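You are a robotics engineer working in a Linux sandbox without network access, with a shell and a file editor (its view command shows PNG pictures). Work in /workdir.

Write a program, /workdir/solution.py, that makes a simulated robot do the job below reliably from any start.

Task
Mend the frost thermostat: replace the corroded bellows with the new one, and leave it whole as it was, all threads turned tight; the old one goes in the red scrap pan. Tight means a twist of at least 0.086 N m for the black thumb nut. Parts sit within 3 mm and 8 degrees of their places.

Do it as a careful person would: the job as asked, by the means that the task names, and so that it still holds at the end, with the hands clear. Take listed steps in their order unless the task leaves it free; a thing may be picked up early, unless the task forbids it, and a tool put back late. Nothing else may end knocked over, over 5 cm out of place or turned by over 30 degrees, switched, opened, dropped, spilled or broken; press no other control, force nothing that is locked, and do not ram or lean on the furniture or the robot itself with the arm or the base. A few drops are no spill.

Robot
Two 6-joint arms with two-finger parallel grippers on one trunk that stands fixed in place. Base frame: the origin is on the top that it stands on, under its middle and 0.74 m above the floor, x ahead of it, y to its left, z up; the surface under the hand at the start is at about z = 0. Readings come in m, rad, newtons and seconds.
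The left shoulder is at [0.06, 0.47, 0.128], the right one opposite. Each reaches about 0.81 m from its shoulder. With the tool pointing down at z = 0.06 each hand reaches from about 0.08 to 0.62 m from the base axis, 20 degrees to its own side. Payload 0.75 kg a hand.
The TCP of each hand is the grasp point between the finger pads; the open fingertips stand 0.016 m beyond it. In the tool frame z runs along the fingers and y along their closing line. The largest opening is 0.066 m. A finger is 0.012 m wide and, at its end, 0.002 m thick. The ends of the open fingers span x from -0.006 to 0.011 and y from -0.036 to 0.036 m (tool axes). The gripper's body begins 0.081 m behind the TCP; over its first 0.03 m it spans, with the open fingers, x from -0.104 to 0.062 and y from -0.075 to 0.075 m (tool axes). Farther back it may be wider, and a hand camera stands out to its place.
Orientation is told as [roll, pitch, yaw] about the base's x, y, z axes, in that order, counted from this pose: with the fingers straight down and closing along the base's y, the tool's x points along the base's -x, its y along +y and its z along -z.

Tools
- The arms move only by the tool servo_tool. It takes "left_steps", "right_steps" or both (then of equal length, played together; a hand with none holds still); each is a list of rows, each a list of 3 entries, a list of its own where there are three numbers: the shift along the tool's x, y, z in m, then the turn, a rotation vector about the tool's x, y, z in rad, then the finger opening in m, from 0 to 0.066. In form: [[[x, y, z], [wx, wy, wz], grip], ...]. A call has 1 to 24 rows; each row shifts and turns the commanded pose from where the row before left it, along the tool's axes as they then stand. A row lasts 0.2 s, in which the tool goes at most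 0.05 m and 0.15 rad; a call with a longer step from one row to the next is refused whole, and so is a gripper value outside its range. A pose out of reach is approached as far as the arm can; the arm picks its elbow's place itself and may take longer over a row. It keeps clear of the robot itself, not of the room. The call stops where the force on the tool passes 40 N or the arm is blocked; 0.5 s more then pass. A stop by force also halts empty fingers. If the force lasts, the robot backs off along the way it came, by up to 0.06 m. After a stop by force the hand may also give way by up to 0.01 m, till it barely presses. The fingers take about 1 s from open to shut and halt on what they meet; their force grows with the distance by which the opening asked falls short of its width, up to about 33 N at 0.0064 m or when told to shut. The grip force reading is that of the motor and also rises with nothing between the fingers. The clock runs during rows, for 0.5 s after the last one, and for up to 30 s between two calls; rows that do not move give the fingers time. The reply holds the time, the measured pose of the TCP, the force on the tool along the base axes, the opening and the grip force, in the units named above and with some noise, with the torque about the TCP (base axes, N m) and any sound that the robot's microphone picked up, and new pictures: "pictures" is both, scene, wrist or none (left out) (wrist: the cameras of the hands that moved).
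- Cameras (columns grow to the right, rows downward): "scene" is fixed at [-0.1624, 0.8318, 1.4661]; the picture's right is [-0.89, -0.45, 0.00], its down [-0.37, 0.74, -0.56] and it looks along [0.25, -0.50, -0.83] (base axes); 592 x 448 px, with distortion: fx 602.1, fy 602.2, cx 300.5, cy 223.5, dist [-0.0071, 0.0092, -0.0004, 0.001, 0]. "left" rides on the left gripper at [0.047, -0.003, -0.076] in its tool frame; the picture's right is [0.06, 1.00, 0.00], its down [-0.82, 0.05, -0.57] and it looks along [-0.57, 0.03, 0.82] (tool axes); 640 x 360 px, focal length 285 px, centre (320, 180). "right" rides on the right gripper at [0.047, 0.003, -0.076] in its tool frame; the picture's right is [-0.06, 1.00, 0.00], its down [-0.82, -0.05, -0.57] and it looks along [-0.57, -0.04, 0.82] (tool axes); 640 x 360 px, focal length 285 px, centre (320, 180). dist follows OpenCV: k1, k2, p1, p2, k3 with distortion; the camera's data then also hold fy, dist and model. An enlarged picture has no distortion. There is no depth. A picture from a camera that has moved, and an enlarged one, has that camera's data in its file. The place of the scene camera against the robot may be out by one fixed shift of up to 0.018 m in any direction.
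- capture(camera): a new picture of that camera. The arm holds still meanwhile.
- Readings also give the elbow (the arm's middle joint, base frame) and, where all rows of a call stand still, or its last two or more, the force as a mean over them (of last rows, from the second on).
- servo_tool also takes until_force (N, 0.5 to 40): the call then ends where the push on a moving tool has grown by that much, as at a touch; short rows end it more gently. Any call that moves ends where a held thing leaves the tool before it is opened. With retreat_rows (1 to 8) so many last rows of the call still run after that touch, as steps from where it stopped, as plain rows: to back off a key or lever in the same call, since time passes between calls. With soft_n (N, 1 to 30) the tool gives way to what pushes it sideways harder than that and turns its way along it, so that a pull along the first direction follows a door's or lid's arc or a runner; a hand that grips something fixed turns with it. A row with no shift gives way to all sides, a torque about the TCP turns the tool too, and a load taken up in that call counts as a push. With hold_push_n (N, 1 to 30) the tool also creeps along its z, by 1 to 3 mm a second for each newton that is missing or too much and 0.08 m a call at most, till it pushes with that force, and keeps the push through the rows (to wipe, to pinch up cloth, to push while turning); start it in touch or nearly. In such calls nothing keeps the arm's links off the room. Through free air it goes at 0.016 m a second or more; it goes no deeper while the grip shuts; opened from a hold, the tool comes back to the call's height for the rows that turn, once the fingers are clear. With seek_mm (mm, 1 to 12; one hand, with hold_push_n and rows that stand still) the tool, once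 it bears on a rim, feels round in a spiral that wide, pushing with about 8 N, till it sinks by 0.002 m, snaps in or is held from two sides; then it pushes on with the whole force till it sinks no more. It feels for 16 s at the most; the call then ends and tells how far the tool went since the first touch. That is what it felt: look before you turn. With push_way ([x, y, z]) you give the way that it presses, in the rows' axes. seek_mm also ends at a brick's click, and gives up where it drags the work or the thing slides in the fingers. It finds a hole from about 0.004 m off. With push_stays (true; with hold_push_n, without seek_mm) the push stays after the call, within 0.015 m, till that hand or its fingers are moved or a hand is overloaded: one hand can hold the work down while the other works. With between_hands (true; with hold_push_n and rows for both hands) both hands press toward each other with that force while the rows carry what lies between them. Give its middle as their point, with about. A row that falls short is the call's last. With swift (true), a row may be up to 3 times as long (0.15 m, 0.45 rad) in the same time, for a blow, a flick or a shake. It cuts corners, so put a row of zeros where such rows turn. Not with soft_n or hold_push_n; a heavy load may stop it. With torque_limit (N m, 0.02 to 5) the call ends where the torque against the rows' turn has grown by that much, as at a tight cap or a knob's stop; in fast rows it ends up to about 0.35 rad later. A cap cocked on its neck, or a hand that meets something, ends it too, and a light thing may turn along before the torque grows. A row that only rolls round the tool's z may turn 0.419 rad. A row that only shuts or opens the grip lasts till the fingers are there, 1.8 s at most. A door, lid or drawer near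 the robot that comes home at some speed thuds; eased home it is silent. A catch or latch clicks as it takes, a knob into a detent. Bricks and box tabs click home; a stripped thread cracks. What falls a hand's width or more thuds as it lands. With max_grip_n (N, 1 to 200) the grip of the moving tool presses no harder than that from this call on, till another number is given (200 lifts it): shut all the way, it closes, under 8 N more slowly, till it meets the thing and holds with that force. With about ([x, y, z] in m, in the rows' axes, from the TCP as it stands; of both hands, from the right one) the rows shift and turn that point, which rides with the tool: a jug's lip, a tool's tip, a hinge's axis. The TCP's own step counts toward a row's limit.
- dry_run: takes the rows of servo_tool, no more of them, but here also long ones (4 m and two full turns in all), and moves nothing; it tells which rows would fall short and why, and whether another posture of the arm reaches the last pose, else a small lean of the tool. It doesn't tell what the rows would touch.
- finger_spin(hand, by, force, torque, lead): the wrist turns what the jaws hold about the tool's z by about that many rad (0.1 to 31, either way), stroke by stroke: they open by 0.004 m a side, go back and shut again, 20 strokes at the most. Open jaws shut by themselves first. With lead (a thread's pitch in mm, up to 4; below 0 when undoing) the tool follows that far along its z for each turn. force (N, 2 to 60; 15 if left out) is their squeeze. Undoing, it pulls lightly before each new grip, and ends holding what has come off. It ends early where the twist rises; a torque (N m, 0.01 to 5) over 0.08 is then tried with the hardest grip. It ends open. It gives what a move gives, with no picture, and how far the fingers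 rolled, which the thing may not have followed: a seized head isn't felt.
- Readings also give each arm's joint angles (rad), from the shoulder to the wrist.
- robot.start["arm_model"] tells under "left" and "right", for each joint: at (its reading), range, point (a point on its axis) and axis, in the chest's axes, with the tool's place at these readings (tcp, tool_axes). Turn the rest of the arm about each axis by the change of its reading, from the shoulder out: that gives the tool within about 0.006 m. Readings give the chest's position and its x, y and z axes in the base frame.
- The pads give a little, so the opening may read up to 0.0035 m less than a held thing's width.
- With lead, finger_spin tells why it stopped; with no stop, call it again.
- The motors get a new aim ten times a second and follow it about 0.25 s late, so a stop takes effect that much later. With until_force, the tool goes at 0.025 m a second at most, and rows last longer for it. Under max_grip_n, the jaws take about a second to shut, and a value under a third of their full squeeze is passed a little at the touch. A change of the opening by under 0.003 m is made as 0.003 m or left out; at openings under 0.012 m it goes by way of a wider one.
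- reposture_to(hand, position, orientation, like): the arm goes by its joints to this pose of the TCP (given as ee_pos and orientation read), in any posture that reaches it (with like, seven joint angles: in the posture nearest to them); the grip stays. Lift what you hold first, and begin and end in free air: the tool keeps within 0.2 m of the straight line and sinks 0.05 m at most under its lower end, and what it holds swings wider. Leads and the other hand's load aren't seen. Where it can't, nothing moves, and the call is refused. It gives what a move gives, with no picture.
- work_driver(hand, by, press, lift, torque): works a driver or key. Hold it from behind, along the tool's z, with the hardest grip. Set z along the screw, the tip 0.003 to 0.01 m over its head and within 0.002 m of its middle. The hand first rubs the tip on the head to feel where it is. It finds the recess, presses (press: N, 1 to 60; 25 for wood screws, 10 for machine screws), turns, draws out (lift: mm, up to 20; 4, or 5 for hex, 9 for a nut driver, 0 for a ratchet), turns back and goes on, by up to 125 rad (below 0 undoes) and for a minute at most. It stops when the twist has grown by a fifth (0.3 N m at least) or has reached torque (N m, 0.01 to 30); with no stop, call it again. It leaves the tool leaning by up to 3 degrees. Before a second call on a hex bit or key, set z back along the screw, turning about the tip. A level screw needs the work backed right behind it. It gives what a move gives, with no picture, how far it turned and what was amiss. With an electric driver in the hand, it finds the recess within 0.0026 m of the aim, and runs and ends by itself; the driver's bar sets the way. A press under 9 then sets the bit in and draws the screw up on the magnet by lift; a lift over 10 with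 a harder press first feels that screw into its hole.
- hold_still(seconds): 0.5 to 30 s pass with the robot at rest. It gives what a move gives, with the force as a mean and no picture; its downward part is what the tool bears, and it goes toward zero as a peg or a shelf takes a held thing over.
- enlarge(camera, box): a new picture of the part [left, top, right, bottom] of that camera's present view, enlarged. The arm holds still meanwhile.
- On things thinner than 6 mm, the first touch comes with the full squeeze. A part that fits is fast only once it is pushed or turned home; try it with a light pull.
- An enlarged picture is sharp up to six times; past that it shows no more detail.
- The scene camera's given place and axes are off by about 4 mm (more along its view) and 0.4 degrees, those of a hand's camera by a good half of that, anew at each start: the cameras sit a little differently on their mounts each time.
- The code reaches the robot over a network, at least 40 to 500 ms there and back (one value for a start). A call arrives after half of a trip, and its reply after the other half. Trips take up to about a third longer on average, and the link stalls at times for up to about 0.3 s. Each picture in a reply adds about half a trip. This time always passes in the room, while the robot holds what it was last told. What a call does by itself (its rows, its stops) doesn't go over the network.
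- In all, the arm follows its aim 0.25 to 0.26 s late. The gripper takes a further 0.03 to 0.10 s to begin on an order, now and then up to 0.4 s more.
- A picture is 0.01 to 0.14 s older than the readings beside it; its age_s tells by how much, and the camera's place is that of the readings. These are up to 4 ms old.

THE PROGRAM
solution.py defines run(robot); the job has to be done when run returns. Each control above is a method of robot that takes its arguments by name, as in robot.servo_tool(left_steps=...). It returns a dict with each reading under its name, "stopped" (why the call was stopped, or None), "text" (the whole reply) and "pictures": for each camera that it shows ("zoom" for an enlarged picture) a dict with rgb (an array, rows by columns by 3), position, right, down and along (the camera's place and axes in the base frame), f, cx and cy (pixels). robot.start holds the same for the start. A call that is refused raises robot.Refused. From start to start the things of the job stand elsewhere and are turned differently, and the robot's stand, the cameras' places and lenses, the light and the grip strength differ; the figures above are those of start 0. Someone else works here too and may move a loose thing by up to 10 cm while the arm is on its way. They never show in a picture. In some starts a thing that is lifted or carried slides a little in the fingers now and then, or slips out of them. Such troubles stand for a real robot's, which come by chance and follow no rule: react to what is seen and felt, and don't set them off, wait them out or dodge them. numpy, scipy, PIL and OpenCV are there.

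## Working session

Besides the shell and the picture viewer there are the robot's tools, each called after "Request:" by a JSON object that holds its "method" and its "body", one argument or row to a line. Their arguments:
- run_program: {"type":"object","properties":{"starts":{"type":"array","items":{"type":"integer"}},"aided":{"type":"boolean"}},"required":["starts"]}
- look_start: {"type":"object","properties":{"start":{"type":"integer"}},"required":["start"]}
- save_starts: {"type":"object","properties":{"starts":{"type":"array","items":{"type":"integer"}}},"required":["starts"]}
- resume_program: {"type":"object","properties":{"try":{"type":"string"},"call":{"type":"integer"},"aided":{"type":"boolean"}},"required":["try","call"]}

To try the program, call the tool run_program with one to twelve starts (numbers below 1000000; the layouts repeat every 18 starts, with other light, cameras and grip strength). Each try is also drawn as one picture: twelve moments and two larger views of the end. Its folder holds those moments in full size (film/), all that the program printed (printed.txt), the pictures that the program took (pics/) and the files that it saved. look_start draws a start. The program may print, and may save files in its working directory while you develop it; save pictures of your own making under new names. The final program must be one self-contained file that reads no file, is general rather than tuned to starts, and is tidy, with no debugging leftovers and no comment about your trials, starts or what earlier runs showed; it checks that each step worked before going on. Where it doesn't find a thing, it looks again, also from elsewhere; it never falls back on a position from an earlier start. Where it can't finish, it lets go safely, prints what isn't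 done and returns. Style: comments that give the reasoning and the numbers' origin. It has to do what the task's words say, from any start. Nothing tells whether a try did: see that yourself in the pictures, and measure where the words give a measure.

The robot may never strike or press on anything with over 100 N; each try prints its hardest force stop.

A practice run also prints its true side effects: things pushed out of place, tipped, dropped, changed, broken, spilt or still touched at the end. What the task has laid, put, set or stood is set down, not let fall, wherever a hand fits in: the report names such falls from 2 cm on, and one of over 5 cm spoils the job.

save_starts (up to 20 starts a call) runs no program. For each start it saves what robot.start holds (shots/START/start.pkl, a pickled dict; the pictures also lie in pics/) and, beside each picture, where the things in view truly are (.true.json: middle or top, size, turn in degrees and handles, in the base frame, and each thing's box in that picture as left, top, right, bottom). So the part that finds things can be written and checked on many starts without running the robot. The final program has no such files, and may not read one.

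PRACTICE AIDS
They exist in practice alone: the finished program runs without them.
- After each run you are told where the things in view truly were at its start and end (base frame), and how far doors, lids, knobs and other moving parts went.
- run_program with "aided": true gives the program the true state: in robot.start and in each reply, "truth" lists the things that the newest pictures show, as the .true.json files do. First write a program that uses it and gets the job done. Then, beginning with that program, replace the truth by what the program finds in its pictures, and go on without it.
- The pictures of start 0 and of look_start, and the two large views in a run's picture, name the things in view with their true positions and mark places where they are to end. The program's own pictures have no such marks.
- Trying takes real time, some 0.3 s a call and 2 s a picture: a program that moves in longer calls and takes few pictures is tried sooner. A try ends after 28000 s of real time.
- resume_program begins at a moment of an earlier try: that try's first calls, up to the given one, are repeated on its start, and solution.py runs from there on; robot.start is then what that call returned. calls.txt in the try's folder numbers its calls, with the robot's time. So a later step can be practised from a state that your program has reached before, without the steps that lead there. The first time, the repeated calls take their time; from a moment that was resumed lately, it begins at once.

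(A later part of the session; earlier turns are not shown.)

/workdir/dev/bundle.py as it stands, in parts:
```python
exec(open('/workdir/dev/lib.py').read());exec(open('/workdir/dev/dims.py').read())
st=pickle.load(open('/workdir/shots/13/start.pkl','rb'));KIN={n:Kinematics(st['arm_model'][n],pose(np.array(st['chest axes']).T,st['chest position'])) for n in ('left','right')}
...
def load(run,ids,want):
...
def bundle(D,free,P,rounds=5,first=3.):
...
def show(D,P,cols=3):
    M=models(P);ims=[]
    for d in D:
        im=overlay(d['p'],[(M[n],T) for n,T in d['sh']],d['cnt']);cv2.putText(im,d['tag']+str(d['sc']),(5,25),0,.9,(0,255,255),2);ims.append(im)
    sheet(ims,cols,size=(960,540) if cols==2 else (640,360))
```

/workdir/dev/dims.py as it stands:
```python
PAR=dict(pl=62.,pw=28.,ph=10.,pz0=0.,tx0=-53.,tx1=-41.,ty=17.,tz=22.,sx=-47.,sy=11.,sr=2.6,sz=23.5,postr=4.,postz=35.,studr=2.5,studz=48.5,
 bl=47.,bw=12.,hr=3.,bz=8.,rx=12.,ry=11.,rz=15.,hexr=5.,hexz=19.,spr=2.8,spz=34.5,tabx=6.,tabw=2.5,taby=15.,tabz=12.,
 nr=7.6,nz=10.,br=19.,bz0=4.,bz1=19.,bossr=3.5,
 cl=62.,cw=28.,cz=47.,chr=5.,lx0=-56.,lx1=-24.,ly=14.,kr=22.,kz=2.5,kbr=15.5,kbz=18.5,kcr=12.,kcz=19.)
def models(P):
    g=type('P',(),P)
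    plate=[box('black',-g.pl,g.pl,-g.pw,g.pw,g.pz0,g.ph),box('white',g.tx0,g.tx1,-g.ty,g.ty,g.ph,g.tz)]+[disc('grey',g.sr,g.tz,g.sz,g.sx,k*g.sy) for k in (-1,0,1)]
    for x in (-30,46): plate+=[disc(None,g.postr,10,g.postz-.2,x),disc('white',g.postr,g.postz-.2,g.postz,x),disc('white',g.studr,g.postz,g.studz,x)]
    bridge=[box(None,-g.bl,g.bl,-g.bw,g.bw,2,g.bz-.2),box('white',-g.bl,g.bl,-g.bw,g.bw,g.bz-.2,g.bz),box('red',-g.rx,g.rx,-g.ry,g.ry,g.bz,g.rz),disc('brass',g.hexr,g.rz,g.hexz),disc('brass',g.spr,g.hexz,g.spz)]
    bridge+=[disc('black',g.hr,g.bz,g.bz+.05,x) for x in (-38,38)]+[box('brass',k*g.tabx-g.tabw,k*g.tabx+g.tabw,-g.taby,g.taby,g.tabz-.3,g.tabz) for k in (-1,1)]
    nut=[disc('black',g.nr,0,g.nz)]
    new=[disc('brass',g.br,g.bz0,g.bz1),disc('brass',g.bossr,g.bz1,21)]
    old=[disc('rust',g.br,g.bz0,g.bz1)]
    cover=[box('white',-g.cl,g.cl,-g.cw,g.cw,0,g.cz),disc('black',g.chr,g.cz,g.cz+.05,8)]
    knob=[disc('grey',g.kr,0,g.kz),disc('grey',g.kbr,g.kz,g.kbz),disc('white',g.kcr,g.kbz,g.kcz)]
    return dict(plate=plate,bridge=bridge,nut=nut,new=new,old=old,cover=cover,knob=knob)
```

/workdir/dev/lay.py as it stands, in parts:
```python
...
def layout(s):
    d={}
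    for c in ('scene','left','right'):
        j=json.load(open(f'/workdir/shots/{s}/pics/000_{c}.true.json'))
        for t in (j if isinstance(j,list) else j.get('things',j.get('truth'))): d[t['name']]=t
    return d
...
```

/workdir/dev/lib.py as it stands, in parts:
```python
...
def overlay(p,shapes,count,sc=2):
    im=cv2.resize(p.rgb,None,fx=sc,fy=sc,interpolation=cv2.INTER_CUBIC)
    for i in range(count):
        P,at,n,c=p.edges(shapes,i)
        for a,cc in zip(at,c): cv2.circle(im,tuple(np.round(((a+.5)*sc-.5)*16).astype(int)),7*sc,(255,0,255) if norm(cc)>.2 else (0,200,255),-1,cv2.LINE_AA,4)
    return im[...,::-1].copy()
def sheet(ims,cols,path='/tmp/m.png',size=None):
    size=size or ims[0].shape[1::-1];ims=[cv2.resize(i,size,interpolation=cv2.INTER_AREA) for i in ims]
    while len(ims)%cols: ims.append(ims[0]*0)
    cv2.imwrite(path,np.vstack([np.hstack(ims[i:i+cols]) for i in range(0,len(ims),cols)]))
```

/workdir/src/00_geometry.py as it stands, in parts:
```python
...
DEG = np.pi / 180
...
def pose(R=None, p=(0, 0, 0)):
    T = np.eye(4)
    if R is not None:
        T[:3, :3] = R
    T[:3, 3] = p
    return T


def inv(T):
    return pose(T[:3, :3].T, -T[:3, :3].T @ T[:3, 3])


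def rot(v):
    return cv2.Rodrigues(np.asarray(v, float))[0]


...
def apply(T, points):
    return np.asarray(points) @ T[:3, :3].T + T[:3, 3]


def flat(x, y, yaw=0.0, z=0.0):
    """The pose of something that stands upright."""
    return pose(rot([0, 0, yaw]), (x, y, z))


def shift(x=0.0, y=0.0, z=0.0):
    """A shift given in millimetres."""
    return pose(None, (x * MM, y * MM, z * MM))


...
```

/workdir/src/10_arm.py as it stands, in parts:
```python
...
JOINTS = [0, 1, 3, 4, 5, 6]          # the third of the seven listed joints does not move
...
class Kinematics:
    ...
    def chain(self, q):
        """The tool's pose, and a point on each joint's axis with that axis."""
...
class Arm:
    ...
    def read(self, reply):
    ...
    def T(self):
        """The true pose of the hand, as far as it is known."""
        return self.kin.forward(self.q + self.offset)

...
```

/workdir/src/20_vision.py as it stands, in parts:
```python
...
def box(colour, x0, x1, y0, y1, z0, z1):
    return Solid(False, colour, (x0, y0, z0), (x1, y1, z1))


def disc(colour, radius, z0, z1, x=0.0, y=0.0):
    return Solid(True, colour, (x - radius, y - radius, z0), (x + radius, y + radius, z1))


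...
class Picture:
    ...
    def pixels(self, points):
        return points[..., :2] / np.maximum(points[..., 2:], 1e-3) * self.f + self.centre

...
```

View /tmp/m.png

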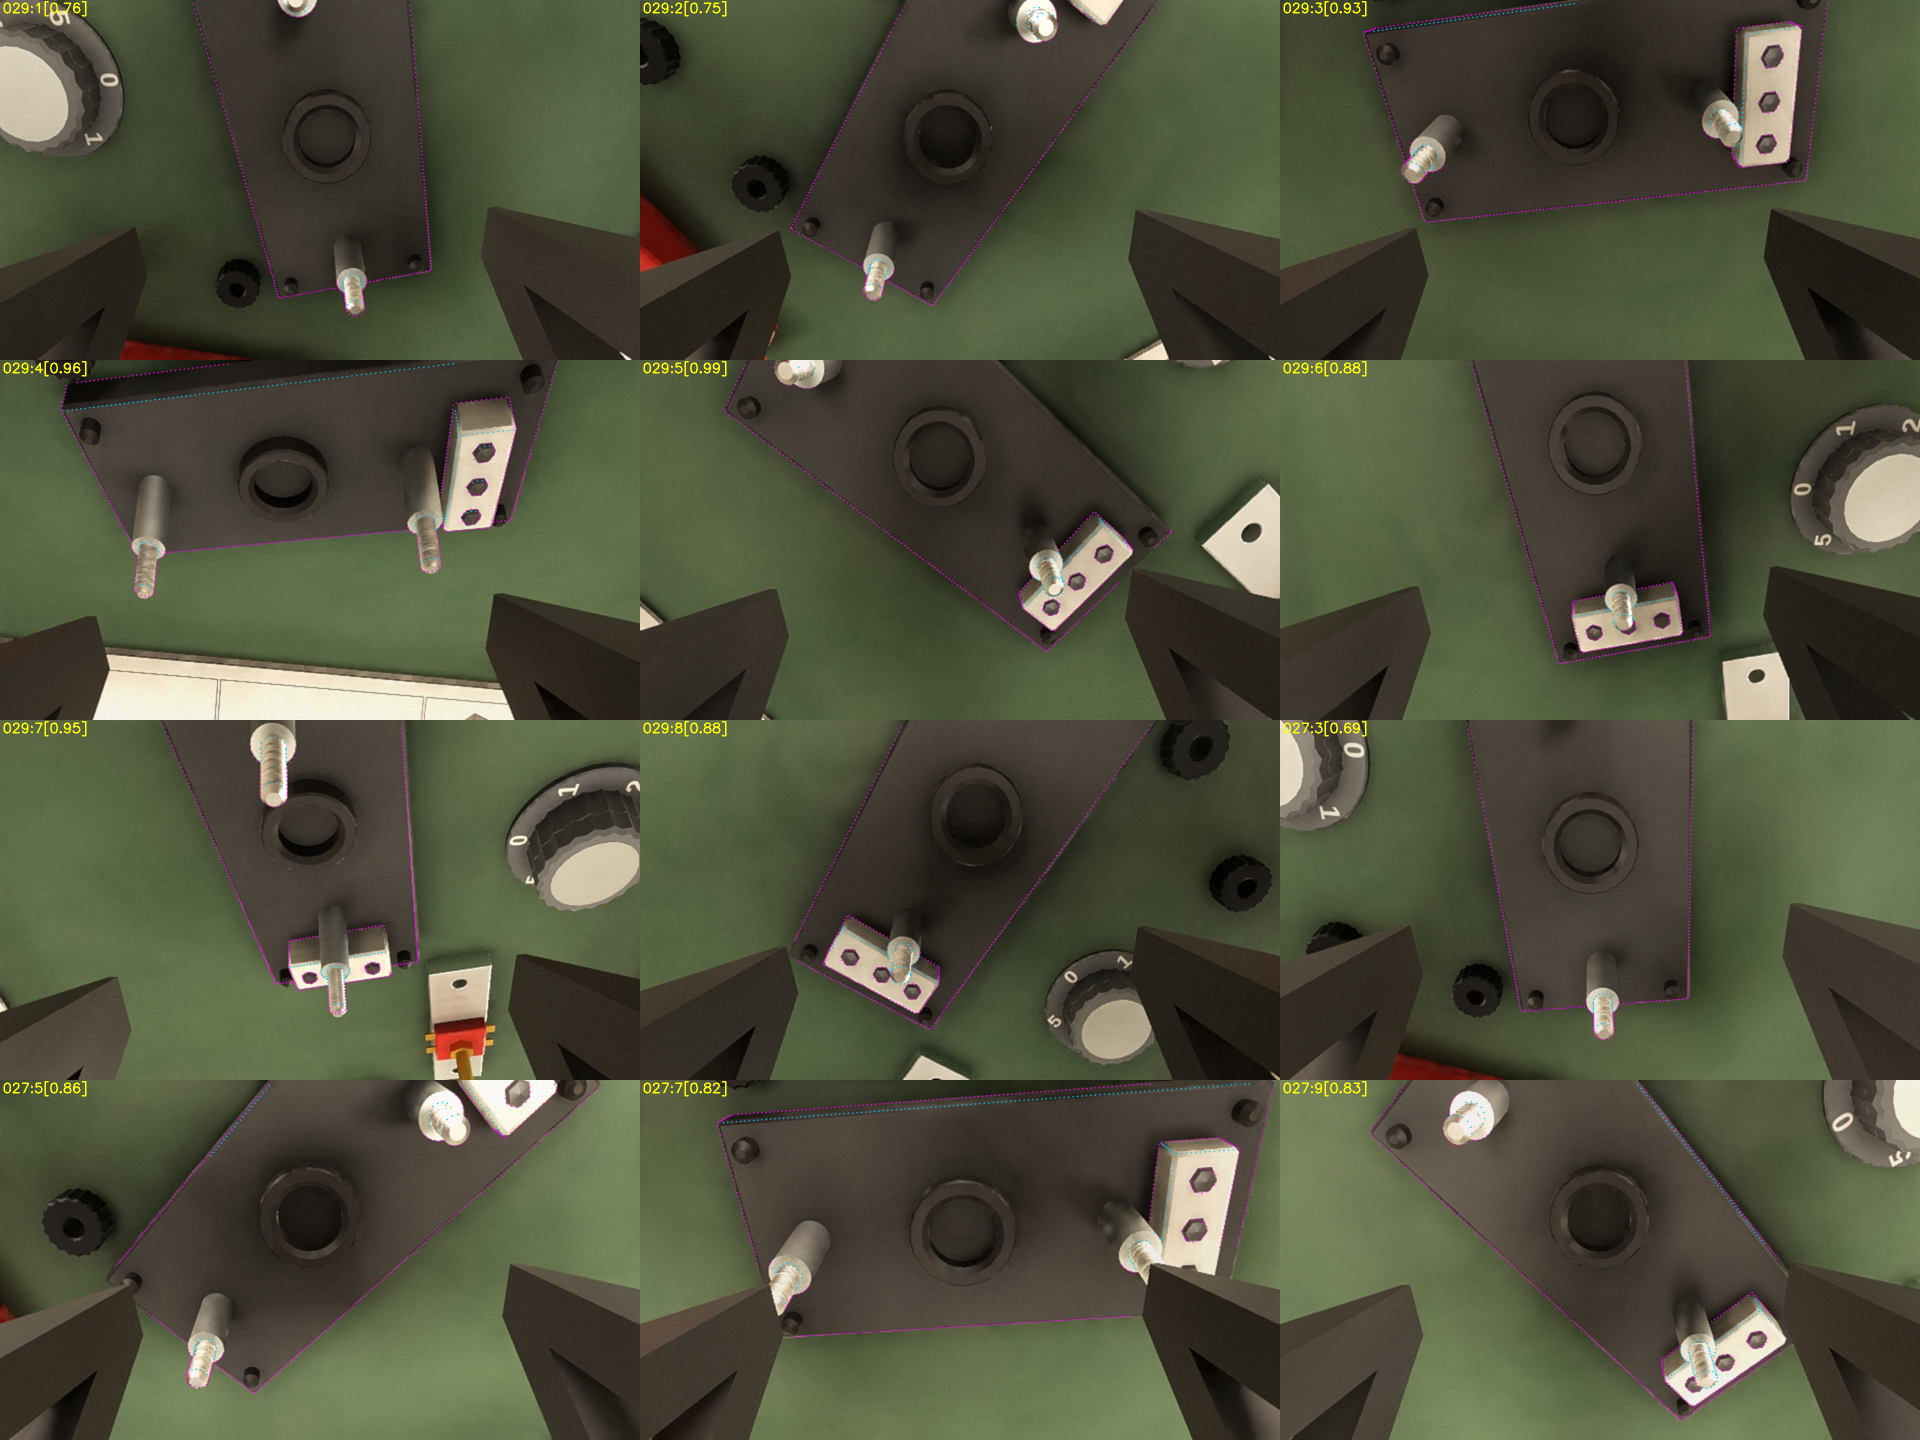

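```bash
cd /workdir; python3 - <<'EOF'
s=open('dev/dims.py').read()
s=s.replace("pl=62.,pw=28.,ph=10.,pz0=0.,tx0=-53.,tx1=-41.,ty=17.,tz=22.,sx=-47.,sy=11.,sr=2.6,sz=23.5,postr=4.,postz=35.,studr=2.5,studz=48.5","pl=61.35,pw=27.55,ph=10.3,pz0=0.3,tx0=-51.75,tx1=-38.05,ty=16.85,tz=22.,sx=-45.,sy=11.,sr=2.5,sz=22.8,postr=4.65,postz=33.,studr=2.55,studz=47.3")
s=s.replace("-g.bw,g.bw,2,g.bz-.2","-g.bw,g.bw,0,g.bz-.2")
open('dev/dims.py','w').write(s)
EOF
cat > /tmp/a.py <<'EOF'
exec(open('/workdir/dev/bundle.py').read())
P=dict(PAR)
for k in range(2):
    D=load('014',[5,7,9,11,13,15],['plate','bridge','nut']) if 0 else []
    D+=load('025',[33],['plate','bridge'])+load('026',[3],['bridge'])+load('028',[8,9,10,11,12,15],['bridge'])+load('025',[32,34],['plate','bridge'])+load('024',[1,3],['plate','bridge','nut'])
    P=bundle(D,'bl bw hr rx ry rz hexr hexz spr spz tabx tabw taby tabz'.split(),P,5)
show(D,P)
EOF
python3 /tmp/a.py; python3 - <<'EOF'
import pickle
L=pickle.load(open('/workdir/runs/014_start13/log.pkl','rb'));print(L[4][2].keys(),L[4][1].keys())
L=pickle.load(open('/workdir/runs/009_start13/log.pkl','rb'));print(L[4][2].keys(),L[4][1].keys())
EOF
```

```text
bl=47.04(0.11) bw=12.11(0.04) hr=2.85(0.06) rx=11.75(0.05) ry=10.67(0.05) rz=14.71(0.11) hexr=4.99(0.04) hexz=19.31(0.17) spr=3.07(0.03) spz=33.85(0.21) tabx=6.14(0.03) tabw=2.47(0.03) taby=15.34(0.07) tabz=12.25(0.12)
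rms [0.52 0.52 0.62 0.58 0.6  0.55 0.49 0.55 0.46 0.53 0.43 0.36]
bl=47.04(0.11) bw=12.11(0.04) hr=2.86(0.06) rx=11.72(0.05) ry=10.60(0.05) rz=14.98(0.11) hexr=5.05(0.04) hexz=19.15(0.17) spr=3.09(0.03) spz=33.60(0.20) tabx=6.18(0.03) tabw=2.50(0.03) taby=15.41(0.07) tabz=12.34(0.11)
rms [0.49 0.49 0.58 0.54 0.62 0.6  0.46 0.49 0.45 0.53 0.44 0.37]
dict_keys(['q', 'delta', 'w', 'name', 'T']) dict_keys(['stopped', 'text', '2.00 times; it has an f, cx and cy of its own', 'truth', 'pictures'])
dict_keys(['q', 'delta', 'TP', 'w', 'name']) dict_keys(['stopped', 'text', 'taken', 'truth', 'pictures'])
```

View /tmp/m.png

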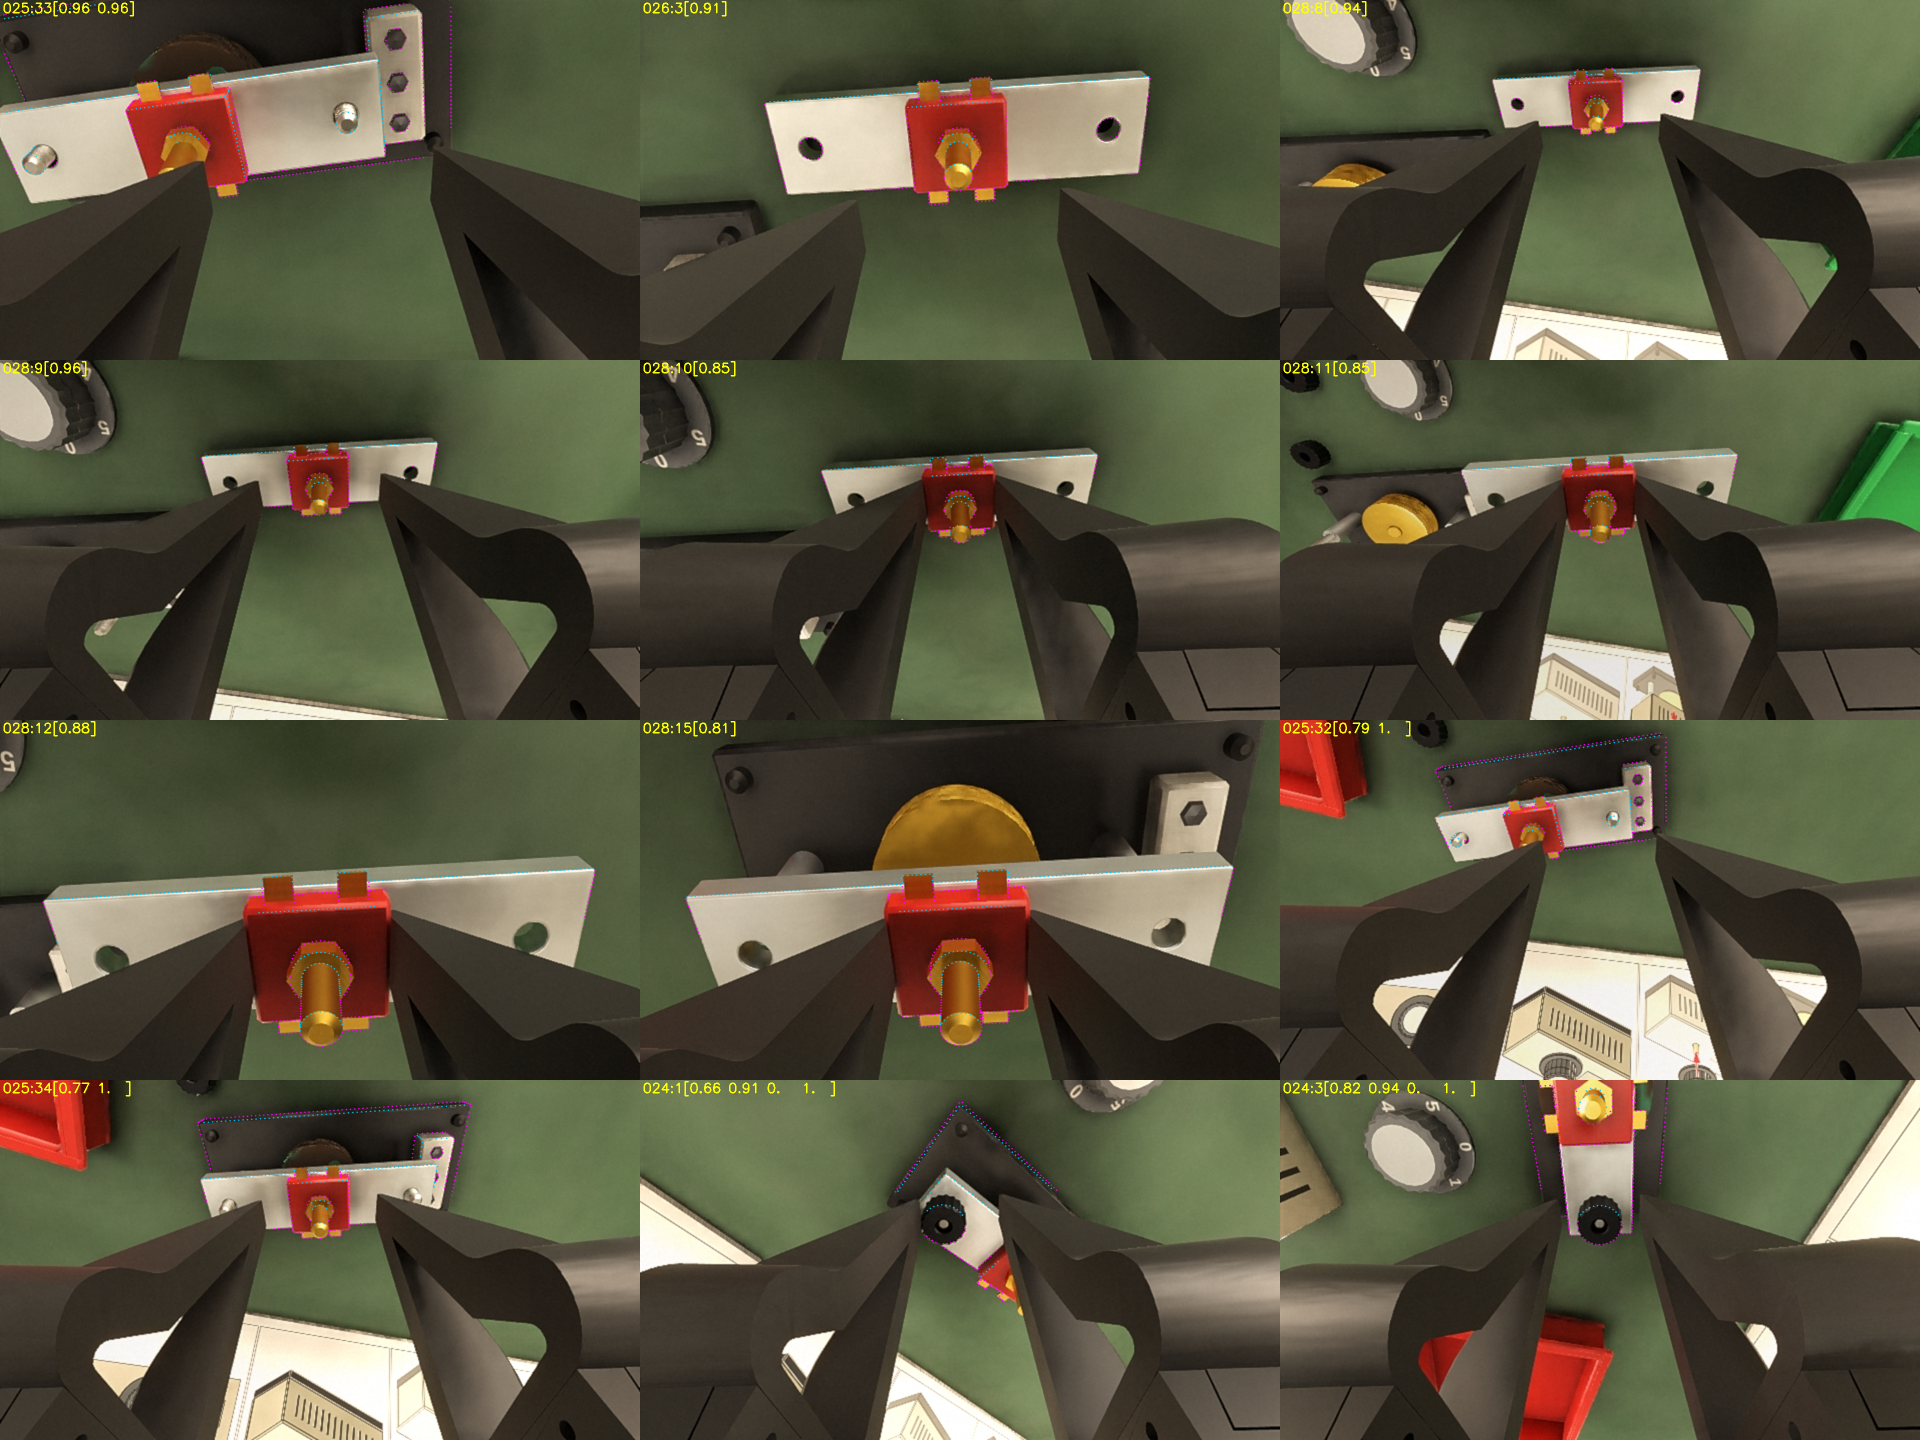

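```bash
cd /workdir; python3 - <<'EOF'
s=open('dev/dims.py').read()
s=s.replace("bl=47.,bw=12.,hr=3.,bz=8.,rx=12.,ry=11.,rz=15.,hexr=5.,hexz=19.,spr=2.8,spz=34.5,tabx=6.,tabw=2.5,taby=15.,tabz=12.","bl=47.,bw=12.1,hr=2.85,bz=8.,rx=11.75,ry=10.65,rz=15.,hexr=5.05,hexz=19.1,spr=3.1,spz=33.7,tabx=6.15,tabw=2.5,taby=15.4,tabz=12.3")
open('dev/dims.py','w').write(s)
EOF
cat > /tmp/a.py <<'EOF'
exec(open('/workdir/dev/bundle.py').read())
P=dict(PAR)
D1=load('009',[1,2,4,5,6],['plate','cover','knob'])+load('010',[5,6,7,8,9],['plate','cover'])
P=bundle(D1,'cl cw cz chr kr kz kbr kbz kcr'.split(),P,6,5.)
D2=load('027',[11,12,13,14,17],['new'])+load('028',[7,15,16],['plate','new'])
P=bundle(D2,'bz0 bz1 bossr'.split(),P,6)
show(D1+D2,P)
D3=load('024',[1,3,5,7,30,32,34],['plate','bridge','nut'])
P=bundle(D3,'nr nz'.split(),P,4)
EOF
python3 /tmp/a.py
```

```text
cl=61.43(0.46) cw=27.85(0.21) cz=46.46(0.59) chr=4.55(0.06) kr=21.67(0.20) kz=1.98(0.27) kbr=15.07(0.18) kbz=18.47(0.26) kcr=11.92(0.12)
rms [0.29 0.31 0.24 0.29 0.29 0.26 0.39 0.34 0.71 0.35]
bz0=6.01(0.36) bz1=19.19(0.28) bossr=3.75(0.08)
rms [0.28 0.32 0.29 0.3  0.34 0.56 0.41 0.41]
nr=7.61(0.09) nz=8.82(0.40)
rms [0.44 0.37 0.39 0.35 0.54 0.55 0.53]
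```

View /tmp/m.png

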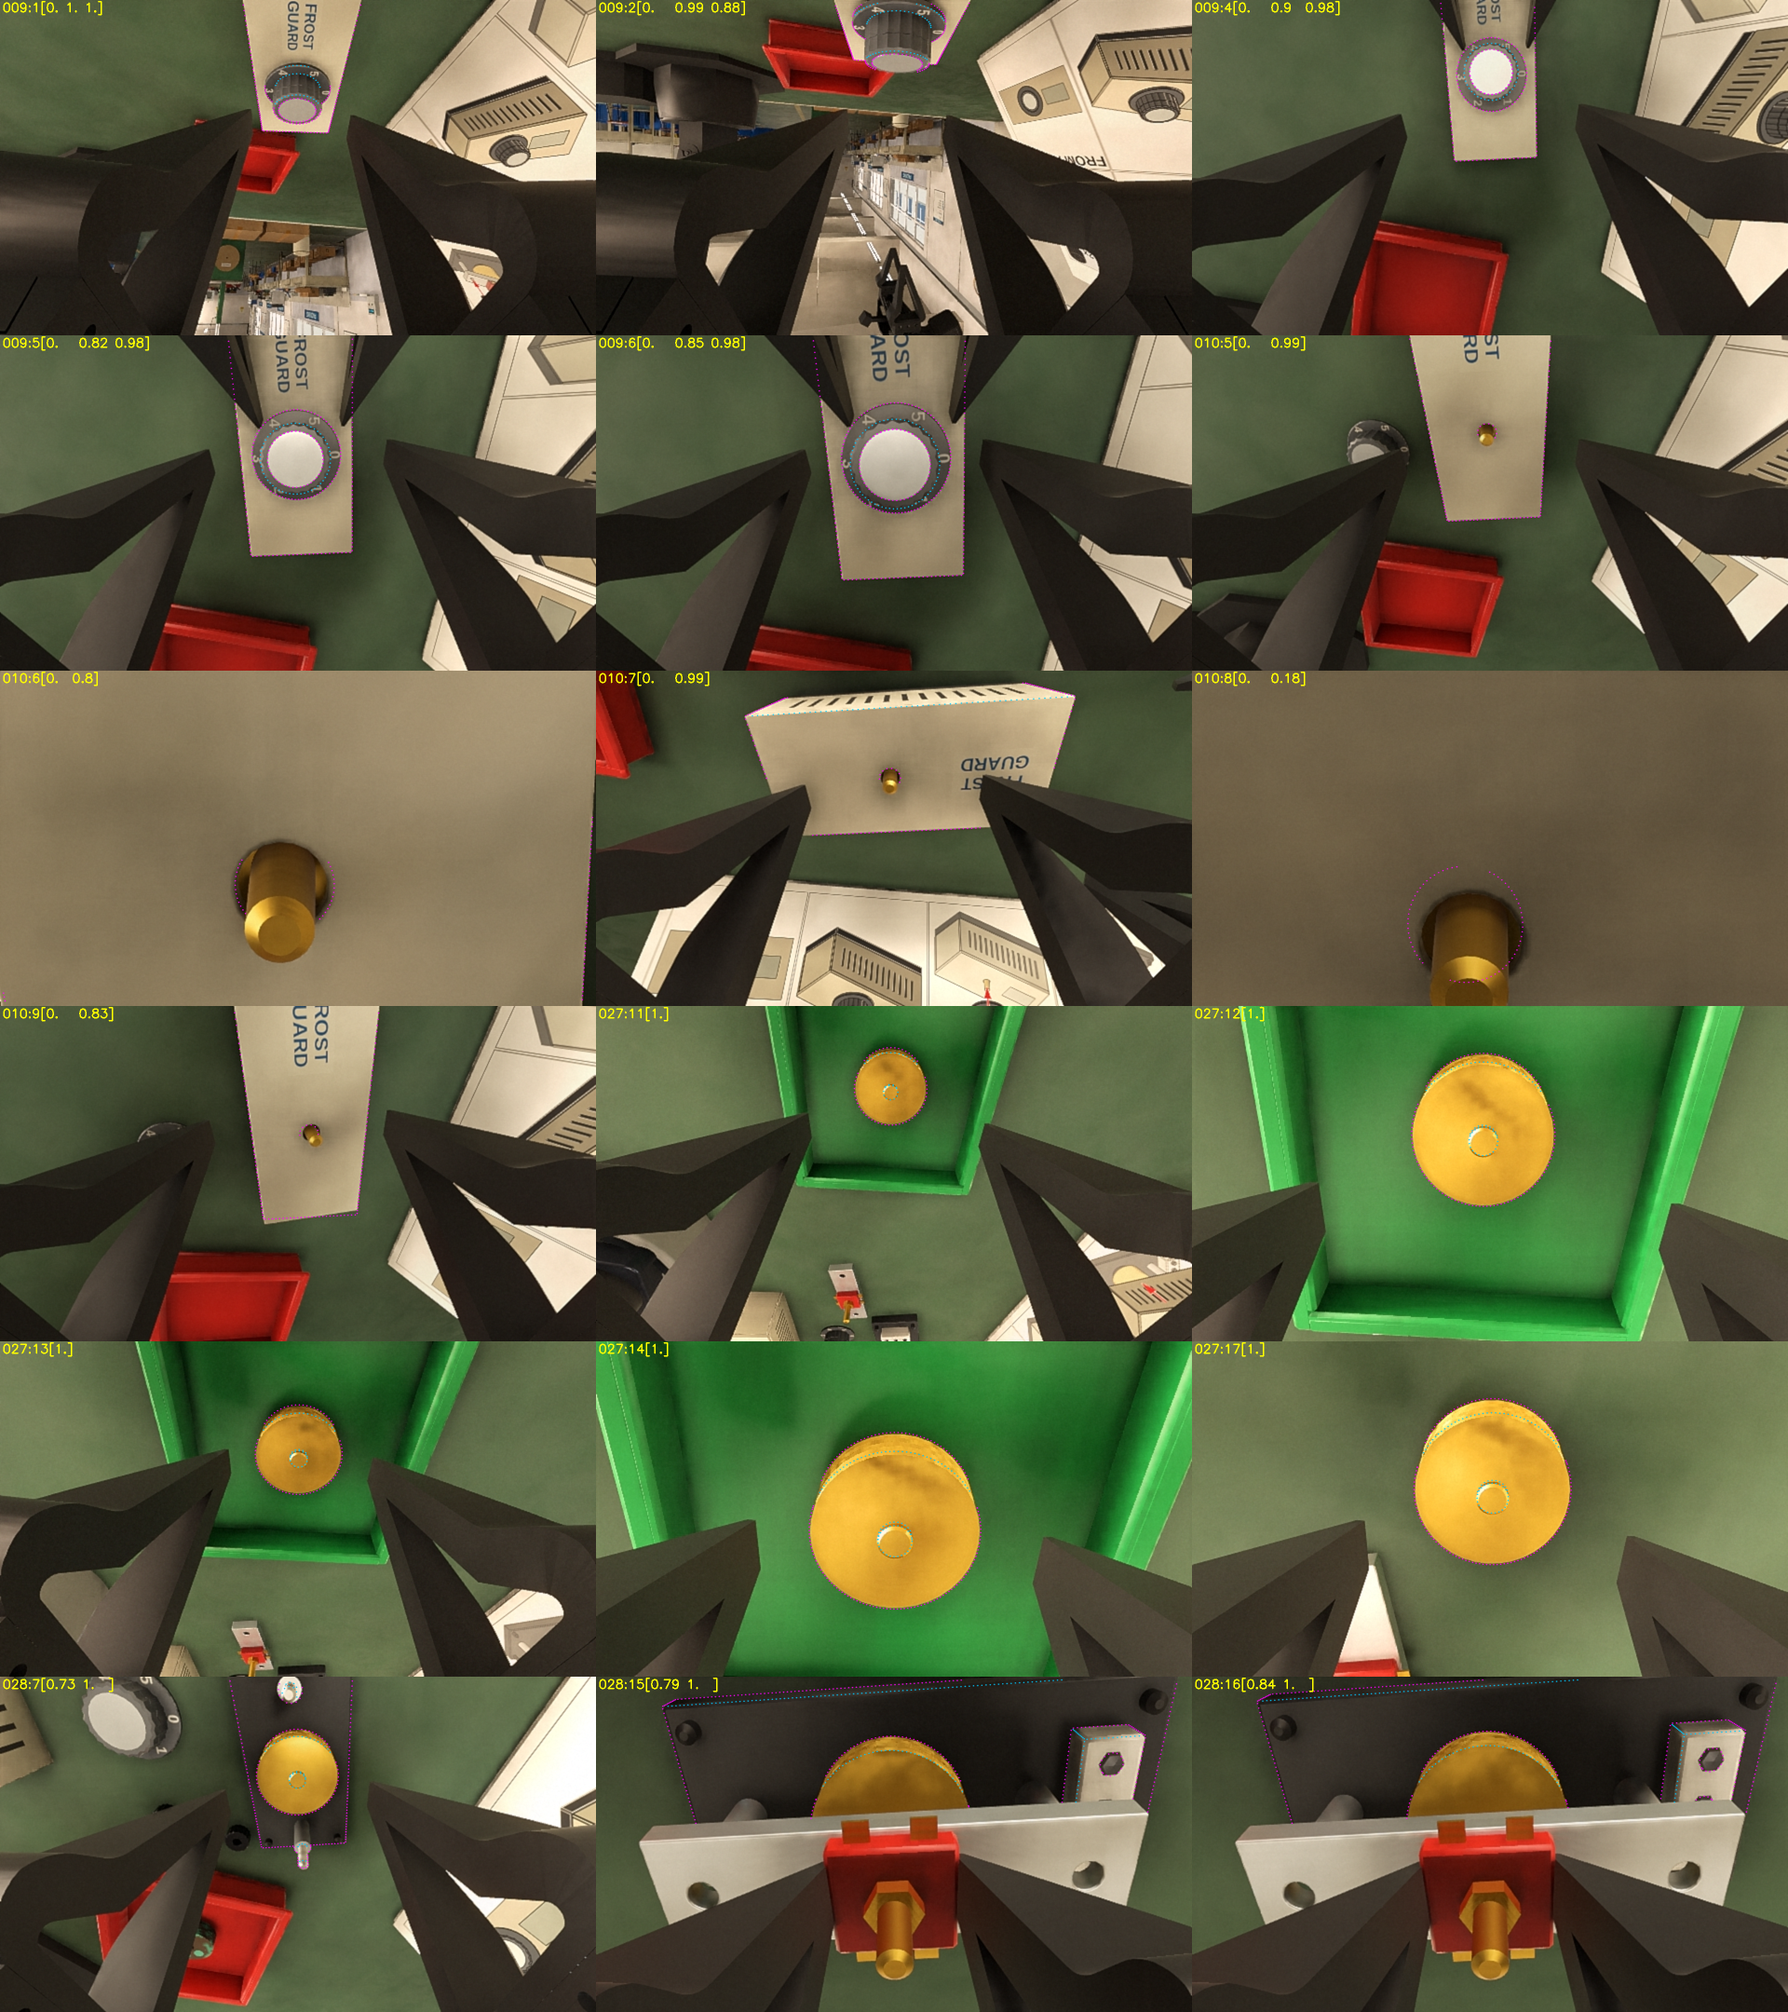

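```bash
cd /workdir
cat > src/25_parts.py <<'EOF'


# ---------------------------------------------------------------- the things of the job
# Sizes in mm, fitted to close pictures of each part. A part's origin is the middle of its underside.

STUDS = (-30, 46)        # along the plate; the terminal block is at its -x end
AXIS = 8                 # bellows, spindle and knob stand here
PLATE = ([box("black", -61.35, 61.35, -27.55, 27.55, 0.3, 10.3), box("white", -51.75, -38.05, -16.85, 16.85, 10.3, 22)]
         + [disc("grey", 2.5, 22, 22.8, -45, y) for y in (-11, 0, 11)]
         + [solid for x in STUDS for solid in (disc(None, 4.65, 10.3, 32.8, x), disc("white", 4.65, 32.8, 33, x),
                                               disc("white", 2.55, 33, 47.3, x))])
BRIDGE = ([box(None, -47, 47, -12.1, 12.1, 0, 7.8), box("white", -47, 47, -12.1, 12.1, 7.8, 8),
           box("red", -11.75, 11.75, -10.65, 10.65, 8, 15), disc("brass", 5.05, 15, 19.1), disc("brass", 3.1, 19.1, 33.7)]
          + [disc("black", 2.85, 8, 8.05, x - AXIS) for x in STUDS]
          + [box("brass", x - 2.5, x + 2.5, -15.4, 15.4, 12, 12.3) for x in (-6.15, 6.15)])
NUT = [disc("black", 7.6, 0.3, 9.6)]
NEW_BELLOWS = [disc("brass", 19, 6, 19.1), disc("brass", 3.75, 19.1, 20.8), disc(None, 8, 0, 6)]
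OLD_BELLOWS = [disc("rust", 19, 6, 19.1), disc(None, 8, 0, 6)]
COVER = [box("white", -61.8, 61.8, -27.9, 27.9, 0, 47), disc("black", 4.5, 47, 47.05, AXIS)]
KNOB = [disc("grey", 21.8, 0, 2.2), disc("grey", 15.3, 2.2, 18.5), disc("white", 12, 18.5, 19)]
TRAY_FLOOR = 4


def tray(colour, x, y, height, wall=6):
    return [box(colour, -x, x, -y, y, 0, TRAY_FLOOR), box(colour, -x, x, -y, wall - y, 0, height),
            box(colour, -x, x, y - wall, y, 0, height), box(colour, -x, wall - x, -y, y, 0, height),
            box(colour, x - wall, x, -y, y, 0, height)]


SPARES_TRAY, SCRAP_PAN = tray("green", 65, 55, 24), tray("red", 70, 60, 30)
# The leaflet is an A3 card that leans back on a prop; its origin is the middle of its lower edge.
LEAFLET, LEAFLET_LEAN = [box("white", -210, 210, 0, 2, 0, 297)], pose(rot([-27 * DEG, 0, 0]))
EOF
cat > /tmp/a.py <<'EOF'
exec(open('/workdir/dev/lib.py').read());exec(open('/workdir/src/25_parts.py').read());sys.path.insert(0,'dev');from lay import layout
ims=[]
for s,c in ((1,'scene'),(7,'scene'),(13,'scene'),(16,'scene'),(2,'scene'),(12,'scene')):
    st=pickle.load(open(f'shots/{s}/start.pkl','rb'));p=Picture(st['pictures'][c]);d=layout(s);d.update(layout(s+18));C=inv(p.told)
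    F=lambda n:C@flat(*d[n]['centre'][:2],d[n]['yaw']*DEG)
    sh=[(COVER,F('vented cover')@shift(z=10)),(SPARES_TRAY,F('spares tray')),(SCRAP_PAN,F('scrap pan')),(LEAFLET,F('leaflet')@shift(y=-96.5)@LEAFLET_LEAN)]
    ims.append(overlay(p,sh,4))
sheet(ims,3,size=(666,504))
EOF
python3 /tmp/a.py
```

```text
(no output)
```

View /tmp/m.png

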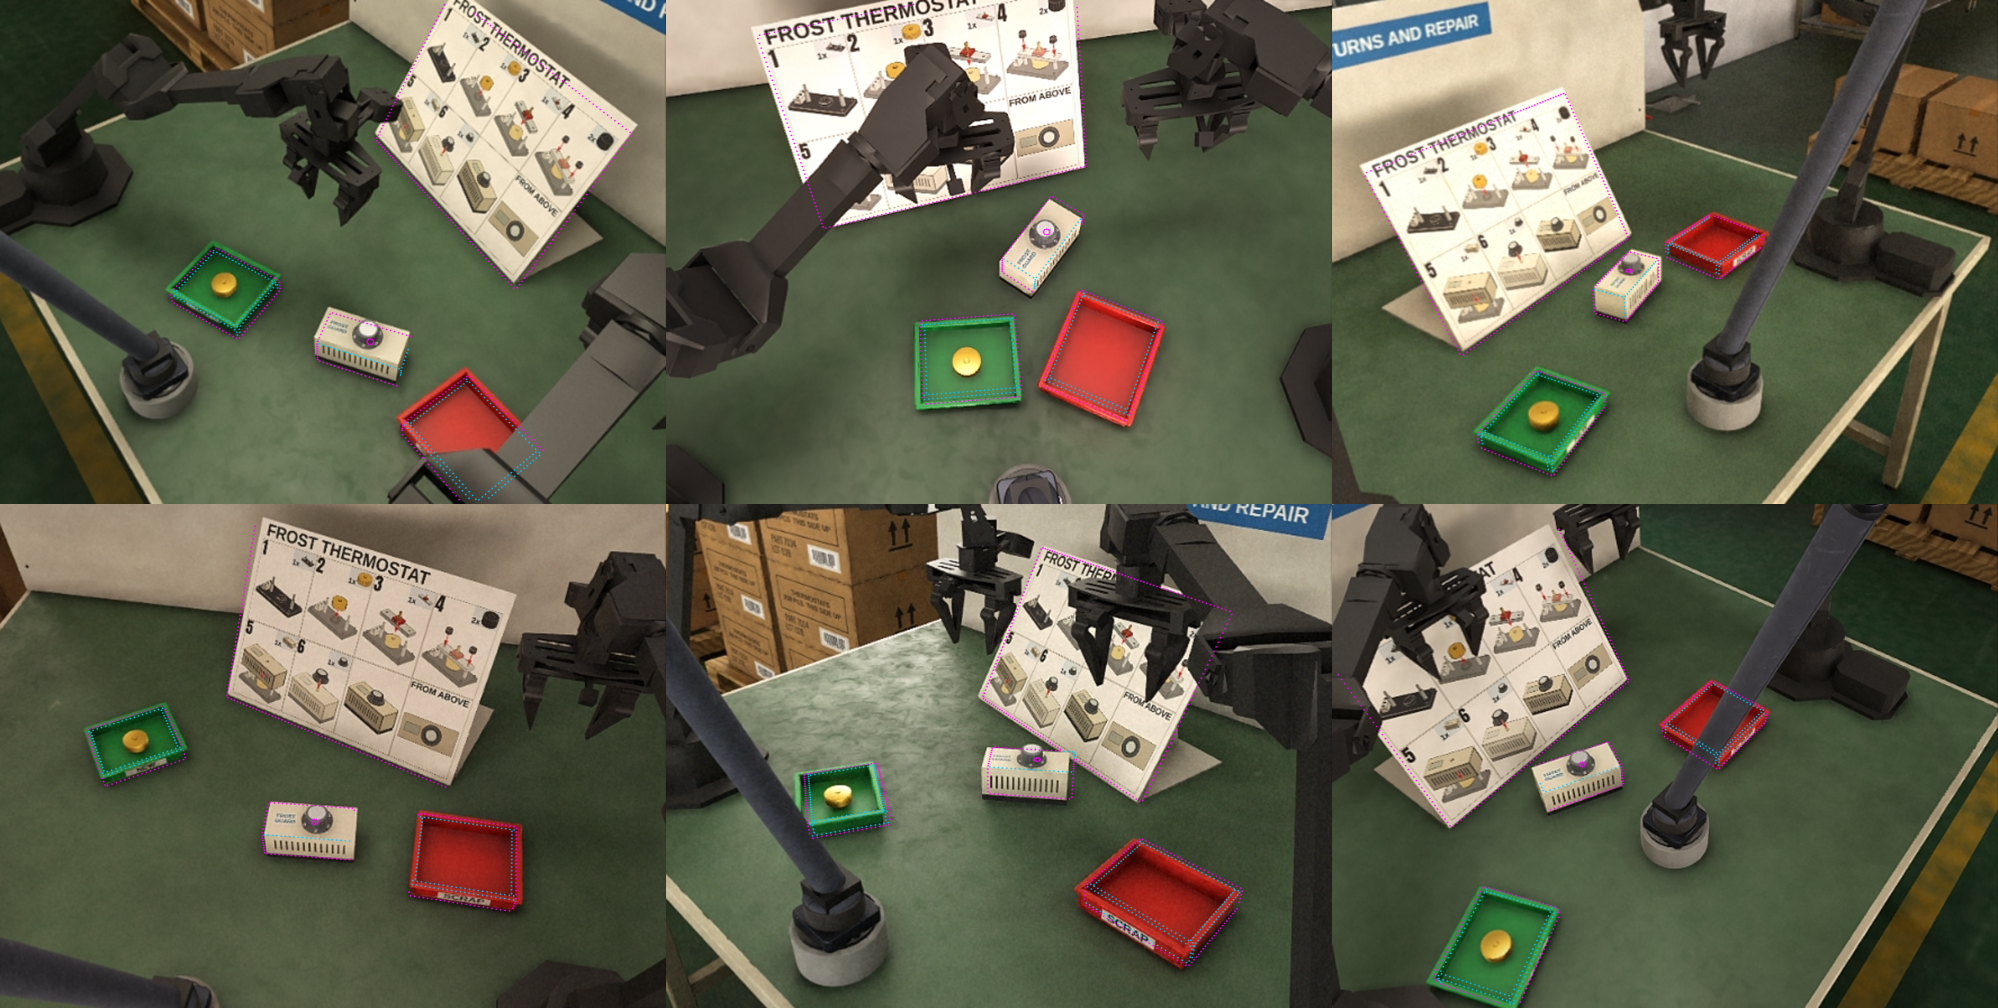

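```bash
cd /workdir; cat > /tmp/a.py <<'EOF'
exec(open('/workdir/dev/lib.py').read())
ims=[]
for s in (0,3,14,15,13,8):
    st=pickle.load(open(f'shots/{s}/start.pkl','rb'));p=Picture(st['pictures']['scene']);C=inv(p.told)
    im=cv2.resize(np.clip(p.rgb*1.5,0,255).astype('uint8')[...,::-1],None,fx=2,fy=2,interpolation=cv2.INTER_CUBIC)
    def circ(P,r,col=(255,0,255)):
        c=apply(C,P);uv=p.pixels(c)*2+.5
        if c[2]>.05 and np.abs(uv).max()<5000: cv2.circle(im,tuple(uv.astype(int)),int(2*r*p.f/c[2]),col,1,cv2.LINE_AA)
    circ([0,0,.02],.045);circ([0,0,.07],.035)
    for t in np.arange(0,1.01,.1): circ(np.array([0,0,.08])+t*np.array([-.22,0,.6]),.02)
    for n in ('left','right'):
        K=Kinematics(st['arm_model'][n],pose(np.array(st['chest axes']).T,st['chest position']));T,pts,ax=K.chain(np.array(st[n+'_joint angles'])[JOINTS])
        if s==0: print(n,pts,T[:3,3],st[n+'_elbow'])
        for q in pts: circ(q,.04,(0,255,255))
        circ(T[:3,3],.005,(0,255,0));circ(st[n+'_elbow'],.01,(0,0,255))
    ims.append(im)
sheet(ims,2,size=(947,717))
EOF
python3 /tmp/a.py
```

```text
left [[0.06 0.47 0.08]
 [0.06 0.47 0.13]
 [0.17 0.32 0.37]
 [0.29 0.16 0.4 ]
 [0.35 0.08 0.41]
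 [0.35 0.08 0.31]] [0.35 0.08 0.21] [0.1708, 0.319, 0.37]
right [[ 0.06 -0.47  0.08]
 [ 0.06 -0.47  0.13]
 [ 0.12 -0.39  0.42]
 [ 0.25 -0.24  0.45]
 [ 0.31 -0.17  0.46]
 [ 0.31 -0.17  0.36]] [ 0.31 -0.17  0.26] [0.1241, -0.393, 0.417]
```

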